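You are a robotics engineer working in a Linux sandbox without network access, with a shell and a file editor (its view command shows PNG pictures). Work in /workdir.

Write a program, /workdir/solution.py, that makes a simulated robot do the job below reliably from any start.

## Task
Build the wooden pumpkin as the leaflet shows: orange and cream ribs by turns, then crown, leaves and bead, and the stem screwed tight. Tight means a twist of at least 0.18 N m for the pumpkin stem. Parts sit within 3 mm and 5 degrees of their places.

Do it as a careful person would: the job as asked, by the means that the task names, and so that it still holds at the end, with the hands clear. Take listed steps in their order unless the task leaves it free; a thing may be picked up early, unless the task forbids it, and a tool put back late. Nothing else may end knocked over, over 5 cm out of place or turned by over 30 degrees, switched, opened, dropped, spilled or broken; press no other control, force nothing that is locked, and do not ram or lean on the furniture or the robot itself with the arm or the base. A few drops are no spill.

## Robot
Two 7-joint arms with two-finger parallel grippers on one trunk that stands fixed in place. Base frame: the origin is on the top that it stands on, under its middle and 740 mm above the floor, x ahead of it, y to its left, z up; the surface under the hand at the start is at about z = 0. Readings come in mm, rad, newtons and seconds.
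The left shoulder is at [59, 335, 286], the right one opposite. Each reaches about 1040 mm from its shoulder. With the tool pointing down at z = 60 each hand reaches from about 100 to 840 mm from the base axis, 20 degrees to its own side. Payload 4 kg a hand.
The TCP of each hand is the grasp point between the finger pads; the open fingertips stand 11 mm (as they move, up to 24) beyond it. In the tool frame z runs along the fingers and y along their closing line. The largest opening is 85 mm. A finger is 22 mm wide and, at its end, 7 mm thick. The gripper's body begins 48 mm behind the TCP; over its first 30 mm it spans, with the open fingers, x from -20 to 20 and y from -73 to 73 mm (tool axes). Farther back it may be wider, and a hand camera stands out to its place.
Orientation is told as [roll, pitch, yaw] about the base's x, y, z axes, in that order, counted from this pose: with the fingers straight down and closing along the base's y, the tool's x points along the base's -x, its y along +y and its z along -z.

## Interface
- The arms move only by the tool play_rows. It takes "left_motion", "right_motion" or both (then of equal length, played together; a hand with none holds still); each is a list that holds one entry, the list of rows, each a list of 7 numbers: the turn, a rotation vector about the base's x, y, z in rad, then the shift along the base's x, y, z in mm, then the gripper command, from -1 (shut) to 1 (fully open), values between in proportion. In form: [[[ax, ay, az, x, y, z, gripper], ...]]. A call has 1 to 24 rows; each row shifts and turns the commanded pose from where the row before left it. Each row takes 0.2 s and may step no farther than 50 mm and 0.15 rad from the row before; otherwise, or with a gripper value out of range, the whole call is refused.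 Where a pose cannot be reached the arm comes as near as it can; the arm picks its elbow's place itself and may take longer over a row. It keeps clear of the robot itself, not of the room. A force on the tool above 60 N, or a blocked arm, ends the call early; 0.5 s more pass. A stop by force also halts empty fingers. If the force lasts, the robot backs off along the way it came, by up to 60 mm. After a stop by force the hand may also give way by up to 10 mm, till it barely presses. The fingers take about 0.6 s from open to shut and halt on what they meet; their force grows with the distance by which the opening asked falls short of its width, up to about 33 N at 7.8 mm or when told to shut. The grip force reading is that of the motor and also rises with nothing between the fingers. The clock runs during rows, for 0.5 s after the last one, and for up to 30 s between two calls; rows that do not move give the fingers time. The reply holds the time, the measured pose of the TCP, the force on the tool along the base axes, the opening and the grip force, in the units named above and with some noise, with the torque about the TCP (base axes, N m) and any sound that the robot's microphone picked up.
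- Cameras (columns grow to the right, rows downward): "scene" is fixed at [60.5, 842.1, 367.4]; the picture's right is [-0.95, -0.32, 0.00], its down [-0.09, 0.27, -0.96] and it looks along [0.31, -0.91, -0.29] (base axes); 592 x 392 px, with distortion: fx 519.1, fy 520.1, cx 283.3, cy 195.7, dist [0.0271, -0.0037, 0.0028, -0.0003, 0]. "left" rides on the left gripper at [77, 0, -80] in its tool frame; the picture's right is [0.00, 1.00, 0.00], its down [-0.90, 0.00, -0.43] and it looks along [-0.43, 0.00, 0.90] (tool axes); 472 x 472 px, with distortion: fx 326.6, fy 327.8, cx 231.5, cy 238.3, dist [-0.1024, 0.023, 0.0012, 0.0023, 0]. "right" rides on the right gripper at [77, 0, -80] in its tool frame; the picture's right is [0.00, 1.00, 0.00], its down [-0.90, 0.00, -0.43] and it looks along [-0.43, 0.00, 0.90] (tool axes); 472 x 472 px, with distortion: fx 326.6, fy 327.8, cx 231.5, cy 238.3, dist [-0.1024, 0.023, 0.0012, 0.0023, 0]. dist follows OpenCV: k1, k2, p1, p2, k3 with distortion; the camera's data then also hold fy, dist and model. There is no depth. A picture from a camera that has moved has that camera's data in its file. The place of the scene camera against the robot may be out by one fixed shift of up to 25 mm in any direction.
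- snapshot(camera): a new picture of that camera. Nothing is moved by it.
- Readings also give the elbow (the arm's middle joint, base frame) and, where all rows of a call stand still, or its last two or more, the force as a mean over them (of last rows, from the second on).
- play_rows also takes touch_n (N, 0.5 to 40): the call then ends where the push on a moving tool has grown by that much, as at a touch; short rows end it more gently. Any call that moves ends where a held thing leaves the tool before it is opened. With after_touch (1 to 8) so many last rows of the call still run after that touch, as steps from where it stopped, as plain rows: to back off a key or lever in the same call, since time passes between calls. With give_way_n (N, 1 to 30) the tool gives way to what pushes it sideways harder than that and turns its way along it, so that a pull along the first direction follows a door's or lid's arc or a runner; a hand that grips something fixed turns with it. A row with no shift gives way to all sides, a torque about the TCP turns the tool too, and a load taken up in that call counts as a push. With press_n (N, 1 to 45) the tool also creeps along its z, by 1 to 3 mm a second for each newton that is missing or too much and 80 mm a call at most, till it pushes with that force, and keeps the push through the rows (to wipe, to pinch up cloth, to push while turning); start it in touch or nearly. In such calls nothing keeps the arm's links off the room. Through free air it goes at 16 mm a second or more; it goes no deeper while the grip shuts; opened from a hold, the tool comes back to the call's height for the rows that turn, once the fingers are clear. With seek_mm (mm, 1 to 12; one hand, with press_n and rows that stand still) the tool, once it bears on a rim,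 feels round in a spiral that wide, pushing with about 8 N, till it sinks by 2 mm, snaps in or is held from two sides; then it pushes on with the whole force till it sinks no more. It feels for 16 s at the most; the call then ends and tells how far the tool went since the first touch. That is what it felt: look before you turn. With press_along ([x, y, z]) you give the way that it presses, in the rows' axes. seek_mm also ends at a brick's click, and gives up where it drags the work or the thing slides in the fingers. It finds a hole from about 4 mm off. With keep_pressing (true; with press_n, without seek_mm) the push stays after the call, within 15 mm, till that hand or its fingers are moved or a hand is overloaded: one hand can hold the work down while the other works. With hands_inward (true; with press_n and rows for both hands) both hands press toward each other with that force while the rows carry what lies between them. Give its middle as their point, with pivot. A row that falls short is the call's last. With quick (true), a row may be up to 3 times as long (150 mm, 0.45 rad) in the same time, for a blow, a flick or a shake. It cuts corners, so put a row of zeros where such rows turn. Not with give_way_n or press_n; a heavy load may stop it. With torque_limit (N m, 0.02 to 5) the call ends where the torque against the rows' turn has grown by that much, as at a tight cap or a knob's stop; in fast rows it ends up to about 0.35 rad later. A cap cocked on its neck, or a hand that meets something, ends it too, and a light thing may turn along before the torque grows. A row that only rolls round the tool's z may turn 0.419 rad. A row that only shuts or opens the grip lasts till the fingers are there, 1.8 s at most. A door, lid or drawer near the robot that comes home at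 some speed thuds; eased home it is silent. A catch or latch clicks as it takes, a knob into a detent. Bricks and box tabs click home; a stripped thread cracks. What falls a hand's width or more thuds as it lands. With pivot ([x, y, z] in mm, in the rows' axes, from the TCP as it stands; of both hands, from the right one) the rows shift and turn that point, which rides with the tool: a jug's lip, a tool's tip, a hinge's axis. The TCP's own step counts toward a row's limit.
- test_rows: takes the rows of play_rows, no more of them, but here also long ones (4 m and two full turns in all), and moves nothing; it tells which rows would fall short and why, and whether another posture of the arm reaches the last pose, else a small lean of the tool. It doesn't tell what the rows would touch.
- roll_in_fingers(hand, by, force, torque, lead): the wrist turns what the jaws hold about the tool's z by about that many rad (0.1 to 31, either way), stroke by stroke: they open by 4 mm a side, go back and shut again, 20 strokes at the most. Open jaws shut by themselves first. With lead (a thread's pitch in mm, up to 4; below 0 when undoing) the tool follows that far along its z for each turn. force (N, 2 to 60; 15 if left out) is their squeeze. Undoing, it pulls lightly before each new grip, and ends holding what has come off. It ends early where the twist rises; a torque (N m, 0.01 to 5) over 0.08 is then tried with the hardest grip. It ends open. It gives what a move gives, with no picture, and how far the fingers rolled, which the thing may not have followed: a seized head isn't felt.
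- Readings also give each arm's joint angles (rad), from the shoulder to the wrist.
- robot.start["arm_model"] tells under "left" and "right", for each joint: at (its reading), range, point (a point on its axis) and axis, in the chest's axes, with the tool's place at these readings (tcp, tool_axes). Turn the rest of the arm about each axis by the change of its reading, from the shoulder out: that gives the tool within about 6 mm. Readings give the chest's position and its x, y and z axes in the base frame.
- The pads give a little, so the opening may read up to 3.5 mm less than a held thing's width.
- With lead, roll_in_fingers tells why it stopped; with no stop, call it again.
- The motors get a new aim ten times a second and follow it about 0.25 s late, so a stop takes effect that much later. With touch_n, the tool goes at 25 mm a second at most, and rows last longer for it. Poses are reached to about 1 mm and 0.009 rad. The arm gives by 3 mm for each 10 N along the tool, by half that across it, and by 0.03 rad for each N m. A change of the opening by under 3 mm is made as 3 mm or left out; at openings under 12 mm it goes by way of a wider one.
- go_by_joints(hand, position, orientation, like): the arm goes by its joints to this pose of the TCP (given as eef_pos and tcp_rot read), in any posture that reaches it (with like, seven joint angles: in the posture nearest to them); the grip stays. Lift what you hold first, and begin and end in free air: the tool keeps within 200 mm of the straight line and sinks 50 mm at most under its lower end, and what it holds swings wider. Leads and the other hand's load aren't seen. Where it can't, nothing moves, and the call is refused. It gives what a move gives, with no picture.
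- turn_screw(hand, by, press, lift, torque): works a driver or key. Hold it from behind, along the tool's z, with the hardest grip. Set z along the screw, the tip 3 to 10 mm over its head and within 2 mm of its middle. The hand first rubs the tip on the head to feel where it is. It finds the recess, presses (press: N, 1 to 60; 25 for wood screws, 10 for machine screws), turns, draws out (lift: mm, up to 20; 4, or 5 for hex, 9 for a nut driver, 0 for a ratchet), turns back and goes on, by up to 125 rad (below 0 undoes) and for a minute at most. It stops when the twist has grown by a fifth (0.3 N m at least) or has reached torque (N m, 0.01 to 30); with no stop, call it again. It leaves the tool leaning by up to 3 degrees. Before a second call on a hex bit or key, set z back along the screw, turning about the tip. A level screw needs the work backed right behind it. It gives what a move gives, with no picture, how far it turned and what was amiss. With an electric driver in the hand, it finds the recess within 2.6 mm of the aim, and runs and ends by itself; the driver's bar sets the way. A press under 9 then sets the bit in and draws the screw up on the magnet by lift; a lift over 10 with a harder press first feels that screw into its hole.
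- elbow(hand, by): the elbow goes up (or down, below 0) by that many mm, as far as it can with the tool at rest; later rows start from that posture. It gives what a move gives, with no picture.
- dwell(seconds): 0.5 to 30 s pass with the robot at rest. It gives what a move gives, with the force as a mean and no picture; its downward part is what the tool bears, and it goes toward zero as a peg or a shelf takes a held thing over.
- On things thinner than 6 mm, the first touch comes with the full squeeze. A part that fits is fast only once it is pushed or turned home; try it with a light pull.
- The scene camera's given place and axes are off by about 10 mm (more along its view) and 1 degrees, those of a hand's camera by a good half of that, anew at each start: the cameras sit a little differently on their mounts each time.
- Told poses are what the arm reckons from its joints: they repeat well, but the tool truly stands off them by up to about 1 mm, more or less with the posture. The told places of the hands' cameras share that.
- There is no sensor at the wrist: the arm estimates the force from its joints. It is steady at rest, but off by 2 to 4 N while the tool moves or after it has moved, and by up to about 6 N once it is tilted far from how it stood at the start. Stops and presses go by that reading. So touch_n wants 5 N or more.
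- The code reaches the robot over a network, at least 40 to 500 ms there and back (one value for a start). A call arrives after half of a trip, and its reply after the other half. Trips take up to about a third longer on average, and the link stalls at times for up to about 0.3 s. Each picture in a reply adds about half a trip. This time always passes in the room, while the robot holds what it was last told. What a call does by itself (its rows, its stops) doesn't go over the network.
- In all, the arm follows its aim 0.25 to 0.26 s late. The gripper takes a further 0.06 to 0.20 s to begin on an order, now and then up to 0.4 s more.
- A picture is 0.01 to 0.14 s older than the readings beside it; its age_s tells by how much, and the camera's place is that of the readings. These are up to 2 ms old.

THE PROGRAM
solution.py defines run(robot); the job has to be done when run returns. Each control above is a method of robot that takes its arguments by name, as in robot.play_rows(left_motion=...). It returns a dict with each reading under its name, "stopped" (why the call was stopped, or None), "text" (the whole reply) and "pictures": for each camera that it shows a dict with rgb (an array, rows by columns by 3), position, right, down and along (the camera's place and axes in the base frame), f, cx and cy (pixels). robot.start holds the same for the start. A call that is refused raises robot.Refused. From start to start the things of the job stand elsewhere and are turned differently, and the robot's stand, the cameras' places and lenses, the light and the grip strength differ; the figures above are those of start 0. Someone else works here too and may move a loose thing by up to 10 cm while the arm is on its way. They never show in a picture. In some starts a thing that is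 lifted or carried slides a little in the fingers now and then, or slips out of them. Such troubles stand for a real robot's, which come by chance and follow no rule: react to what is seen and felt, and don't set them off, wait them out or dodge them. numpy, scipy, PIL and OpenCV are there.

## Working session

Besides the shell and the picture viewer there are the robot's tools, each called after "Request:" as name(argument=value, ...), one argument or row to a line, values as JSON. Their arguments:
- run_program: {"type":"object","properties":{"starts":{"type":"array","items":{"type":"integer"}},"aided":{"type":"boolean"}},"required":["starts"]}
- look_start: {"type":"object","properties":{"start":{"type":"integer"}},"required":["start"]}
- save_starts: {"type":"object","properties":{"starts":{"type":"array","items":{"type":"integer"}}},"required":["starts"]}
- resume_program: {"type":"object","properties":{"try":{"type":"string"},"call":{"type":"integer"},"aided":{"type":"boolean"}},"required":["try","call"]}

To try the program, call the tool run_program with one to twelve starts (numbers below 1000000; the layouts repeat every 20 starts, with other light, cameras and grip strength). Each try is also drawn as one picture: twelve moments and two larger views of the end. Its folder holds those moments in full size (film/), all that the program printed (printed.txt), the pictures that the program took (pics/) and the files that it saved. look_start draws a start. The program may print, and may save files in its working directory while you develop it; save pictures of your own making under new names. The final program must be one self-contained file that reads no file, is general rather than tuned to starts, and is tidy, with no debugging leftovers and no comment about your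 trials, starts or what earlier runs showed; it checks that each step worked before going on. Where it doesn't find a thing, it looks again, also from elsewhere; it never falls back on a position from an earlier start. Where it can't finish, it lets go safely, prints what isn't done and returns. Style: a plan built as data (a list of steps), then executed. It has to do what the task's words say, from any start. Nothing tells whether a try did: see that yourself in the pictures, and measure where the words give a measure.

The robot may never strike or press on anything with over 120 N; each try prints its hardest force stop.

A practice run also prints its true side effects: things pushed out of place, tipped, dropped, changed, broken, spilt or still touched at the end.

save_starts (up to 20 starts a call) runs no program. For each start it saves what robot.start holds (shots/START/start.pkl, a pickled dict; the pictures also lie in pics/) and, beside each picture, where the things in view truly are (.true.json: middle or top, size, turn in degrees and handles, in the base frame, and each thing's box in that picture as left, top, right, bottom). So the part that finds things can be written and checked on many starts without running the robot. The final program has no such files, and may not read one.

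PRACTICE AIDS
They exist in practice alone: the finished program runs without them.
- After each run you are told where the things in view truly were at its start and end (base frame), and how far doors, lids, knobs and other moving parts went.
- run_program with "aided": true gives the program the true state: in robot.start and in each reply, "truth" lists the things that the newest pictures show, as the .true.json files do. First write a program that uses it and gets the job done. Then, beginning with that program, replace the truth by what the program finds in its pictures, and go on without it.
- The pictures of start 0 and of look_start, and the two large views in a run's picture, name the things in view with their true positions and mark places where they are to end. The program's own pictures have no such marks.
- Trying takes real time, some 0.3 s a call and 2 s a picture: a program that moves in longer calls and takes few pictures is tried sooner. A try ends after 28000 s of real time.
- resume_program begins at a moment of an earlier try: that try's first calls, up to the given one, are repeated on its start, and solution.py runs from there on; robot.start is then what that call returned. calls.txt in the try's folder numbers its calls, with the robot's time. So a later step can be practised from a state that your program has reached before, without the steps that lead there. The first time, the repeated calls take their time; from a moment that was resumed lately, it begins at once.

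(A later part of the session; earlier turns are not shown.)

```bash
cd /workdir && wc -l src/*.py dev/*.py && cat dev/build.sh
```

```text
   230 src/a_geometry.py
    90 src/b_kit.py
   168 src/c_vision.py
   128 src/d_finding.py
   209 src/e_arm.py
    65 src/f_grasps.py
    95 src/g_hand.py
   156 src/h_moving.py
   152 src/i_watching.py
   113 src/j_finding_again.py
   142 src/j_handling.py
   198 src/k_fitting.py
   108 src/l_plan.py
     3 dev/_state.py
    36 dev/c1.py
    27 dev/data.py
    17 dev/e1.py
    20 dev/e10.py
    51 dev/e11.py
    28 dev/e2.py
    25 dev/e3.py
    31 dev/e4.py
    23 dev/e5.py
    22 dev/e6.py
    25 dev/e7.py
    31 dev/e8.py
    18 dev/e9.py
    21 dev/geo.py
    11 dev/k1.py
    25 dev/k2.py
     5 dev/k3.py
    30 dev/k4.py
    10 dev/k5.py
    22 dev/k6.py
    21 dev/layouts.py
    43 dev/lib0.py
    14 dev/m1.py
    15 dev/m10.py
     8 dev/m11.py
    29 dev/m12.py
    16 dev/m13.py
    21 dev/m14.py
    43 dev/m15.py
    15 dev/m16.py
    43 dev/m17.py
    32 dev/m18.py
    30 dev/m2.py
    13 dev/m20.py
    24 dev/m21.py
     9 dev/m22.py
     9 dev/m23.py
    19 dev/m3.py
     8 dev/m4.py
     8 dev/m5.py
    37 dev/m6.py
    21 dev/m7.py
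    43 dev/m8.py
     8 dev/m9.py
    35 dev/mock.py
     9 dev/mont.py
     7 dev/n1.py
    15 dev/n10.py
    14 dev/n2.py
    11 dev/n3.py
    13 dev/n4.py
    13 dev/n5.py
    11 dev/n6.py
     7 dev/n7.py
    11 dev/n8.py
    18 dev/n9.py
    31 dev/off.py
    14 dev/p1.py
     8 dev/p2.py
    17 dev/p3.py
     1 dev/so.py
    78 dev/spy.py
     8 dev/state.py
    46 dev/stub.py
    12 dev/sum.py
     6 dev/v1.py
    52 dev/w1.py
    12 dev/x1.py
     7 dev/x2.py
  3320 total
cd /workdir; cat src/*.py "$@" > solution.py
```

```bash
cd /workdir && cat src/a_geometry.py src/b_kit.py src/c_vision.py
```

```text
"""Builds the wooden pumpkin: ribs by turns, then crown, leaves, bead and the stem screwed tight.

All lengths are in mm, all poses are 4 x 4 matrices in the robot's base frame.
"""
import itertools
from collections import namedtuple
from contextlib import suppress
from copy import copy
from functools import lru_cache, partial

import cv2
import numpy as np
from numpy import radians
from numpy.linalg import inv, norm
from scipy.interpolate import CubicSpline
from scipy.ndimage import gaussian_filter1d
from scipy.optimize import least_squares
from scipy.sparse.csgraph import dijkstra
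from scipy.spatial.transform import Rotation


class Failed(Exception):
    """Something that was tried did not work."""


class NoWay(Failed):
    """There is no way to do something."""


class Lost(Failed):
    """A thing is not where it was thought to be."""

    def __init__(self, thing):
        super().__init__(f"the {thing.name} is not where it was")
        self.thing = thing


# ------------------------------------------------------------------ geometry

def shift(x=0.0, y=0.0, z=0.0):
    pose = np.eye(4)
    pose[:3, 3] = x, y, z
    return pose


def turn(x=0.0, y=0.0, z=0.0):
    """The pose that a rotation vector stands for."""
    pose = np.eye(4)
    pose[:3, :3] = cv2.Rodrigues(np.array([x, y, z], float))[0]
    return pose


def nudge(change):
    """A shift and a rotation vector, six numbers, as a pose."""
    return shift(*change[:3]) @ turn(*change[3:])


def flat(x, y, yaw, z=0.0):
    return shift(x, y, z) @ turn(z=yaw)


def yaw_of(pose):
    return np.arctan2(pose[1, 0], pose[0, 0])


def turn_between(start, end):
    """The rotation vector, in base axes, that leads from one pose to the other."""
    return Rotation.from_matrix(end[:3, :3] @ start[:3, :3].T).as_rotvec()


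def apart(first, second):
    """How far two poses differ, a turn counting as the way of a point 100 mm out."""
    return norm((first - second)[:3, 3]) + 100 * norm(first[:3, :3] - second[:3, :3]) / np.sqrt(2)


def carry(pose, points):
    """The points as they lie after a pose, or after each of a stack of poses."""
    points = np.asarray(points, float)
    if pose.ndim == 2:
        return points @ pose[:3, :3].T + pose[:3, 3]
    return points @ pose[:, :3, :3].transpose(0, 2, 1) + pose[:, None, :3, 3]


def unit(vectors):
    return vectors / np.maximum(norm(vectors, axis=-1, keepdims=True), 1e-9)


def wrap(angle):
    return (angle + np.pi) % (2 * np.pi) - np.pi


def circle(radius, corners=48):
    angles = np.arange(corners) * 2 * np.pi / corners
    return radius * np.column_stack([np.cos(angles), np.sin(angles)])


def oblong(x0, x1, y0, y1):
    return np.array([[x0, y0], [x1, y0], [x1, y1], [x0, y1]], float)


def anticlockwise(outline):
    outline = np.asarray(outline, float)
    return outline if cv2.contourArea(outline.astype(np.float32), True) > 0 else outline[::-1]


# Points on edges, each with its direction, the normals of the two faces that meet there,
# and whether it lies on the rim of a (dark) hole.
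Edges = namedtuple("Edges", "point along face other_face rim")


def edge_points(starts, ends, face, other_face, rim=False, spacing=2.5):
    counts = np.maximum(1, np.round(norm(ends - starts, axis=1) / spacing)).astype(int)
    edge = np.repeat(np.arange(len(starts)), counts)
    part = np.concatenate([(np.arange(n) + 0.5) / n for n in counts])[:, None]
    return Edges(starts[edge] + part * (ends - starts)[edge], unit(ends - starts)[edge],
                 face[edge], other_face[edge], np.full(len(edge), rim))


def join_edges(several):
    return Edges(*(np.concatenate(column) for column in zip(*several)))


class Solid:
    """An outline drawn out along z. The levels are heights or pairs of height and scale.

    A plate is known by its top edge alone, as the lower one melts into its shadow.
    """

    def __init__(self, outline, levels, holes=(), frame=np.eye(4), plate=False):
        self.outline, self.plate = anticlockwise(outline), plate
        self.heights, self.scales = np.array([(z, 1.0) if np.isscalar(z) else z for z in levels], float).T
        self.holes = [anticlockwise(hole) for hole in holes]
        self.frame, self.inverse = frame, inv(frame)
        self.low = np.append(self.outline.min(0), self.heights[0])
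        self.high = np.append(self.outline.max(0), self.heights[-1])
        self.cell = max(0.25, (self.high - self.low)[:2].max() / 300)
        self.corner = self.low[:2] - 20 * self.cell
        inside = np.zeros(((self.high - self.low)[1::-1] / self.cell).astype(int) + 41, np.uint8)
        cv2.fillPoly(inside, [np.round((self.outline - self.corner) / self.cell).astype(np.int32)], 1)
        self.field = self.cell * (cv2.distanceTransform(1 - inside, cv2.DIST_L2, 5)
                                  - cv2.distanceTransform(inside, cv2.DIST_L2, 5) + inside)

    def moved(self, pose):
        solid = copy(self)
        solid.frame, solid.inverse = pose @ self.frame, inv(pose @ self.frame)
        return solid

    def distance(self, local):
        """Signed distance of points given in the solid's own frame."""
        z = local[..., 2]
        scale = np.interp(z, self.heights, self.scales)
        cells = (local[..., :2] / scale[..., None] - self.corner) / self.cell
        held = np.clip(cells, 0, np.array(self.field.shape[::-1]) - 1)
        index = np.round(held).astype(int)
        across = scale * (self.field[index[..., 1], index[..., 0]] + self.cell * norm(cells - held, axis=-1))
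        beyond = np.maximum(self.heights[0] - z, z - self.heights[-1])
        return np.where((across > 0) & (beyond > 0), np.hypot(across, beyond), np.maximum(across, beyond))

    def blocks(self, points, eye, margin):
        """Which of the points the solid hides from the eye (both in the solid's own frame)."""
        way = eye - points
        way = np.where(np.abs(way) < 1e-6, 1e-6, way)
        room = max(margin, 0.0)
        first, last = (self.low - room - points) / way, (self.high + room - points) / way
        enter = np.maximum(np.minimum(first, last).max(1), 0)
        leave = np.minimum(np.maximum(first, last).min(1), 1)
        hidden = leave > enter
        steps = enter[hidden, None] + (leave - enter)[hidden, None] * np.linspace(0.02, 0.98, 24)
        rays = points[hidden, None] + steps[..., None] * way[hidden, None]
        hidden[hidden] = self.distance(rays).min(1) < margin
        return hidden

    def rings(self):
        return np.array([np.column_stack([self.outline * scale, np.full(len(self.outline), z)])
                         for z, scale in zip(self.heights, self.scales)])

    @property
    def corners(self):
        return carry(self.frame, self.rings().reshape(-1, 3))

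    def edges(self):
        rings = self.rings()
        ahead = np.roll(rings, -1, axis=1)
        sides = unit(np.cross((ahead - rings)[:-1], rings[1:] - rings[:-1]))
        up = np.broadcast_to([0.0, 0.0, 1.0], rings[0].shape)
        faces = [(-up, -up), (0.01 * sides[0] - up, up)] if self.plate else zip([-up, *sides], [*sides, up])
        found = [edge_points(ring, following, *pair) for ring, following, pair in zip(rings, ahead, faces)]
        found += [edge_points(rings[k], rings[k + 1], sides[k], np.roll(sides[k], 1, axis=0), spacing=1.5)
                  for k in range(len(sides))]
        for hole in self.holes:
            ring = np.column_stack([hole, np.full(len(hole), self.heights[-1])])
            ahead = np.roll(ring, -1, axis=0)
            up = np.broadcast_to([0.0, 0.0, 1.0], ring.shape)
            found.append(edge_points(ring, ahead, up, unit(np.cross(up, ahead - ring)), True, 2.0))
        point, along, face, other_face, rim = join_edges(found)
        axes = self.frame[:3, :3].T
        return Edges(carry(self.frame, point), along @ axes, face @ axes, other_face @ axes, rim)


def block(x0, x1, y0, y1, z0, z1, **more):
    return Solid(oblong(x0, x1, y0, y1), [z0, z1], **more)


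class Shape:
    """A rigid thing made of solids, with a thinned-out set of points on it for clearance checks."""

    def __init__(self, *solids, spacing=8.0):
        self.solids = solids
        self.edges = join_edges([solid.edges() for solid in solids])
        outer = self.edges.point[~self.edges.rim]
        self.points = outer[np.unique(np.round(outer / spacing), axis=0, return_index=True)[1]]
        self.low, self.high = outer.min(0), outer.max(0)
        self.middle = (self.low + self.high) / 2

    def distance(self, pose, points, within=60.0):
        """Distance of the points from the thing at this pose, exact up to the given size."""
        local = carry(inv(pose), points)
        result = norm(np.maximum(0, np.maximum(self.low - local, local - self.high)), axis=-1)
        near = result < within
        if near.any():
            result[near] = np.min([solid.distance(carry(solid.inverse, local[near])) for solid in self.solids], 0)
        return result

    def hides(self, pose, points, eye, margin):
        hidden = np.zeros(len(points), bool)
        for solid in self.solids:
            into = solid.inverse @ inv(pose)
            hidden |= solid.blocks(carry(into, points), carry(into, eye), margin)
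        return hidden


# ------------------------------------------------------------------ the shapes of the kit and of the hand

def curve(knots, count):
    knots = np.array(knots, float)
    run = np.append(0, np.cumsum(norm(np.diff(knots, axis=0), axis=1)))
    return CubicSpline(run, knots)(np.linspace(0, run[-1], count))


def slots(inner, outer, width):
    return [oblong(inner, outer, -width / 2, width / 2) @ turn(z=k * SLOT_ANGLE)[:2, :2].T for k in range(10)]


def leaf(blade):
    """A leaf: a round eye with the hole at the origin, and the blade along x."""
    blade = curve(blade, 22)
    angles = np.linspace(1, -1, 30) * (np.pi - np.arctan2(blade[0, 1], blade[0, 0]))
    eye = norm(blade[0]) * np.column_stack([-np.cos(angles), np.sin(angles)])
    outline = np.vstack([blade[:0:-1], eye, blade[1:-1] * [1, -1]])
    return Shape(Solid(outline, [0, 8], [circle(HOLE, 16)], plate=True), spacing=5)


SLOT_ANGLE = np.pi / 5
HOLE = 4.3
ROD_TOP = 184.0
UPRIGHT = turn(x=np.pi / 2)
BASE = Shape(Solid(circle(70, 120), [0, 8]), Solid(circle(68, 120), [8, 24], slots(42.7, 57.3, 6.6)),
             Solid(circle(11, 24), [24, 108]),
             Solid(circle(36, 60), [108, 120], slots(18.7, 31.3, 6.6)),
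             Solid(circle(4, 16), [120, ROD_TOP]))

# A rib's frame is that of the base when the rib sits in the slots on the x axis.
RIB_OUTLINE = np.vstack([
    [(40, 24), (43.1, 24), (43.1, 16.7), (44.4, 15.3), (55.8, 15.3), (57.1, 16.7), (57.1, 24)],
    curve([(59.2, 24), (72.8, 32.9), (85.2, 46.5), (93.8, 63.4), (98.1, 85.6), (95.1, 107.8), (84.5, 128.2),
           (69.4, 140.8), (53.3, 143.3), (43.5, 140.8), (36.7, 134)], 50),
    [(16.4, 134), (16.4, 120.2), (19.2, 120.2), (19.2, 114.7), (20.5, 113.4), (29.8, 113.4), (31.1, 114.7), (31.1, 120.2)],
    curve([(47.6, 120.3), (57.6, 121), (67.6, 114.5), (75, 103.1), (78.4, 85.4), (75.1, 65.9), (66.3, 51.3),
           (53.6, 41.7), (40, 39.3)], 40)])
RIB = Shape(Solid(RIB_OUTLINE, [-3, 3], frame=UPRIGHT), spacing=6)
RIB_TABS = np.array([[25.1, 0, 113.4], [50.1, 0, 15.3]])
TAB_LENGTH = 8.7
TAB_WEDGE = 5.3  # below this height over its seat both tabs are in their slots

RACK_SEATS = [shift(0, 42 * k, -9.7) for k in range(-2, 3)]
RACK = Shape(block(3.3, 74.5, -105.3, 105.3, 0, 14), block(3.3, 15, -105.3, 105.3, 14, 97),
             block(3.3, 34.5, -105.3, 105.3, 97, 110), block(29, 51, -127, 127, 0, 4))

CROWN = Shape(Solid(circle(33.1, 72), [0, 12], [circle(HOLE, 16)], plate=True), spacing=5)
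LARGE_LEAF = leaf([(7.7, 10.5), (14.2, 15.6), (20.8, 18.7), (28.4, 20), (37.9, 18.9), (47.4, 15), (56.8, 9.2), (66.6, 0)])
SMALL_LEAF = leaf([(8.4, 10.1), (14.2, 13.4), (22.7, 15.1), (32.2, 13.1), (41.7, 8), (50.5, 0)])
BEAD = Shape(Solid(circle(14, 36), [(0, 0.9), (3.5, 0.975), (7, 1), (10.5, 0.975), (14, 0.9)], [circle(HOLE, 16)]), spacing=5)
STEM = Shape(Solid(circle(16.1, 6), [(0, 1), (24.5, 0.753), (42.2, 0.78), (45.1, 0.65)]), spacing=5)
ROUND = (BASE, CROWN, BEAD)
LEAD = 1 / (2 * np.pi)  # of the stem's thread, for each rad
STROKE = 2 * np.pi / 3
TWIST = 0.28

# The leaflet on its stand: the origin is the middle of its front edge, and x points to its back.
LEAFLET = Shape(Solid([(0, 0), (195, 0), (195, 6), (150, 6), (155, 268), (145, 268)], [-212, 212], frame=UPRIGHT))

TRUNK = Shape(Solid(circle(49, 16), [0, 55]), block(-32, 32, -32, 32, 55, 88), block(-112, 72, -26, 26, 85, 106),
              Solid(circle(18, 12), [0, 700], frame=shift(2, 0, 100) @ turn(y=-0.235)),
              block(-190, 30, -120, 120, 780, 1050))


def fingertip(width):
    """How far the fingertips stand beyond the TCP at this opening."""
    return np.sqrt(57.15 ** 2 - (width / 2 - 5.7) ** 2) - 32.8


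@lru_cache(maxsize=None)
def finger_shape(width):
    tip, gap = fingertip(width), width / 2
    knuckle = (64 + 0.14 * width, -66 - 0.35 * width)
    solids = [block(-20, 20, -43, 43, -105, -48)]
    for side in (turn(), turn(z=np.pi)):
        across = side @ turn(z=np.pi / 2) @ UPRIGHT
        solids += [Solid([(-11, tip - 38), (11, tip - 38), (11, tip - 3), (8, tip), (-8, tip), (-11, tip - 3)],
                         [gap, gap + 7.2], frame=side @ UPRIGHT),
                   block(-8, 8, gap + 7, gap + 14, tip - 42, tip - 6, frame=side),
                   Solid([(gap + 1, tip - 42), (gap + 28, tip - 42), (gap + 34, tip - 52), knuckle, (30, -90),
                          (max(1, 0.3 * gap), -60)], [-19, 19], frame=across)]
    return Shape(*solids)


@lru_cache(maxsize=None)
def hand_shape(width):
    return Shape(*finger_shape(width).solids, Solid(circle(39, 12), [-200, -105]), block(-57, -30, -19, 19, -125, -86),
                 block(35, 84, -45, 45, -170, -138), block(62, 102, -15, 15, -119, -85), spacing=7)

# ------------------------------------------------------------------ pictures and edge fitting

class View:
    """One picture of a hand's camera. Its pose is the told one, corrected by how the camera sits on its mount."""

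    def __init__(self, picture, hand):
        self.rgb, self.hand = picture["rgb"], hand
        self.told = np.eye(4)
        axes = np.column_stack([picture[name] for name in ("right", "down", "along")])
        self.told[:3, :3] = Rotation.from_matrix(axes).as_matrix()
        self.told[:3, 3] = picture["position"]
        self.focal = np.array([picture["f"], picture.get("fy", picture["f"])])
        self.centre = np.array([picture["cx"], picture["cy"]])
        self.dist = picture.get("dist", np.zeros(5))
        self.size = np.array(self.rgb.shape[1::-1])
        self.fingers = finger_shape(round(hand.width)), hand.pose

    def blurred(self, blur=0.7):
        return cv2.GaussianBlur(np.float32(self.rgb), (0, 0), blur)

    @property
    def pose(self):
        return self.told @ self.hand.mounting

    def pixels(self, points, pose=None):
        """Where points of the base frame show; those out of sight land far outside the picture."""
        pose = self.pose if pose is None else pose
        local = (points - pose[:3, 3]) @ pose[:3, :3]
        depth = np.maximum(local[..., 2], 1e-3)
        x, y = np.clip(local[..., 0] / depth, -1.3, 1.3), np.clip(local[..., 1] / depth, -1.3, 1.3)
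        k1, k2, p1, p2, k3 = self.dist
        r2 = x * x + y * y
        gain = 1 + r2 * (k1 + r2 * (k2 + r2 * k3))
        bent = np.stack([x * gain + 2 * p1 * x * y + p2 * (r2 + 2 * x * x),
                         y * gain + 2 * p2 * x * y + p1 * (r2 + 2 * y * y)], -1)
        return np.where(local[..., 2:] > 1, self.centre + self.focal * bent, -1000.0)

    def shows(self, pixels, border=0.0):
        return ((pixels >= border) & (pixels <= self.size - 1 - border)).all(-1)

    def sample(self, image, pixels):
        """The image's values at an array (rows, columns, 2) of pixel places."""
        return cv2.remap(image, pixels.astype(np.float32), None, cv2.INTER_LINEAR, borderMode=cv2.BORDER_REPLICATE)


def visible_edges(view, shape, pose, others):
    """The shape's outline and hole rims in this view: points (own frame), outward pixel normals, rim flags."""
    edges, eye = shape.edges, view.pose[:3, 3]
    sight = unit(carry(inv(pose), eye) - edges.point)
    facing, other_facing = (sight * edges.face).sum(1), (sight * edges.other_face).sum(1)
    keep = np.where(edges.rim, facing > 0.3, (facing > 0) != (other_facing > 0))
    point, along, face, other_face, rim = (column[keep] for column in edges)
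    placed = carry(pose, point)
    pixels = view.pixels(placed)
    keep = view.shows(pixels, 8) & ~shape.hides(pose, placed, eye, -0.6)
    lifted = placed + 3.0 * unit(eye - placed)
    for other, other_pose in [*others, view.fingers]:
        keep[keep] = ~other.hides(other_pose, lifted[keep], eye, 1.5)
    tangent = view.pixels(carry(pose, point + 0.5 * along)) - pixels
    keep &= norm(tangent, axis=1) > 0.25 * 0.5 * view.focal[0] / norm(eye - placed, axis=1)
    normal = unit(tangent[:, ::-1] * [1, -1])
    outward = np.where(rim[:, None], other_face, unit(face + other_face))
    normal *= np.sign(((view.pixels(carry(pose, point + 0.5 * outward)) - pixels) * normal).sum(1))[:, None]
    return point[keep], normal[keep], rim[keep]


def edge_strength(step, rim):
    """How well a colour step (outside less inside) stands for an edge: holes must be the darker side."""
    light = step.mean(-1)
    return np.where(rim, np.maximum(-light, 0), np.sqrt(0.35 * light ** 2 + ((step - light[..., None]) ** 2).sum(-1)))


def pivoted(pose, middle, yaw):
    """The pose turned about the upright line through one of its points."""
    centre = carry(pose, middle)
    return shift(*centre) @ turn(z=yaw) @ shift(*-centre) @ pose


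def nearby_poses(pose, middle, reach, swing, steps):
    """Poses on the bench within reach of this one and turned by up to swing; the middle one is the pose itself."""
    parts = np.linspace(-1, 1, 2 * steps + 1)
    turns = np.array([pivoted(pose, middle, yaw) for yaw in np.unique(swing * parts)])
    return (np.array([shift(reach * x, reach * y) for x in parts for y in parts])[:, None] @ turns).reshape(-1, 4, 4)


def steps_across(view, image, poses, points, outward):
    """For each pose and each point on the outline, the image's value just outside less that just inside."""
    pixels = view.pixels(carry(poses, points))
    return view.sample(image, pixels + outward) - view.sample(image, pixels - outward)


def best_pose(view, shape, poses, others, blur=1.5):
    """Of poses that lie close together, the one whose outline meets the most edges in the picture."""
    point, normal, rim = visible_edges(view, shape, poses[len(poses) // 2], others)
    if len(point) < 12:
        return poses[len(poses) // 2]
    some, image = slice(None, None, max(1, len(point) // 300)), view.blurred(blur)
    strengths = (edge_strength(steps_across(view, image, batch, point[some], blur * normal[some]), rim[some])
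                 for batch in np.array_split(poses, 1 + len(poses) // 200))
    return poses[np.concatenate([(strength / (strength + 10)).sum(1) for strength in strengths]).argmax()]


Matches = namedtuple("Matches", "point pixel normal weight reach tried")


def match_edges(view, shape, pose, others, within):
    """For each visible edge point, the picture's nearest strong edge within so many mm (or two pixels) across it."""
    point, normal, rim = visible_edges(view, shape, pose, others)
    if not len(point):
        return Matches(point, normal, normal, np.zeros(0), np.zeros(0), 0)
    placed = carry(pose, point)
    pixels = view.pixels(placed)
    reach = np.clip(within * view.focal[0] / norm(placed - view.pose[:3, 3], axis=1), 2, 14)[:, None]
    offsets = np.arange(-reach.max() - 1.5, reach.max() + 1.51, 0.25)
    lines = pixels[:, None] + offsets[:, None] * normal[:, None]
    aside, image = normal[:, None, ::-1] * [0.8, -0.8], view.blurred()
    profile = sum(view.sample(image, lines + k * aside) for k in (-1, 0, 1)) / 3
    strength = edge_strength(4 * gaussian_filter1d(profile, 2.0, axis=1, order=1, mode="nearest"), rim[:, None])
    peaks = (strength >= np.roll(strength, 1, 1)) & (strength > np.roll(strength, -1, 1)) & (np.abs(offsets) <= reach)
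    best = (peaks * strength * np.exp(-0.7 * (offsets / reach) ** 2)).argmax(1).clip(1, len(offsets) - 2)
    rows = np.arange(len(point))
    before, top, after = (strength[rows, best + k] for k in (-1, 0, 1))
    offset = offsets[best] + 0.125 * (before - after) / np.minimum(before - 2 * top + after, -1e-6)
    found = peaks[rows, best] & (top > 2.0)
    weight = top / (top + 5.0)
    return Matches(point[found], (pixels + offset[:, None] * normal)[found], normal[found],
                   weight[found], reach[found, 0], len(point))


def misfit(view, pose, matches, camera=None):
    """Pixel distances between the matched edges and the model at this pose."""
    return ((view.pixels(carry(pose, matches.point), camera) - matches.pixel) * matches.normal).sum(1)


Fit = namedtuple("Fit", "pose share count")


def fit_pose(views, shape, pose, spread, others=(), axes=None, stages=(3.0, 2.0, 1.0, 0.0)):
    """Moves a shape till its edges meet those in the pictures.

    spread gives the expected error along and about the axes (the base's, through the shape's middle,
    unless a frame is given); zero keeps that freedom fixed. The result tells which share of the
    visible edge was found, and at how many points.
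    """
    spread = np.asarray(spread, float)
    free = spread > 0
    axes = shift(*carry(pose, shape.middle)) if axes is None else axes
    start = inv(axes) @ pose

    def posed(amounts):
        change = np.zeros(6)
        change[free] = amounts * spread[free]
        return axes @ nudge(change) @ start

    def errors(amounts):
        moved = posed(amounts)
        return np.concatenate([4.0 * found.weight / found.reach * misfit(view, moved, found) for view, found in matched]
                              + [np.repeat(amounts, 9) / 3])

    amounts = np.zeros(free.sum())
    for within in stages:
        matched = [(view, match_edges(view, shape, posed(amounts), others, within)) for view in views]
        if free.any():
            amounts = least_squares(errors, amounts, loss="cauchy", max_nfev=25).x
    pose = posed(amounts)
    close = sum(int((np.abs(misfit(view, pose, found)) < 1.2).sum()) for view, found in matched)
    return Fit(pose, close / max(1, sum(found.tried for _, found in matched)), close)
```

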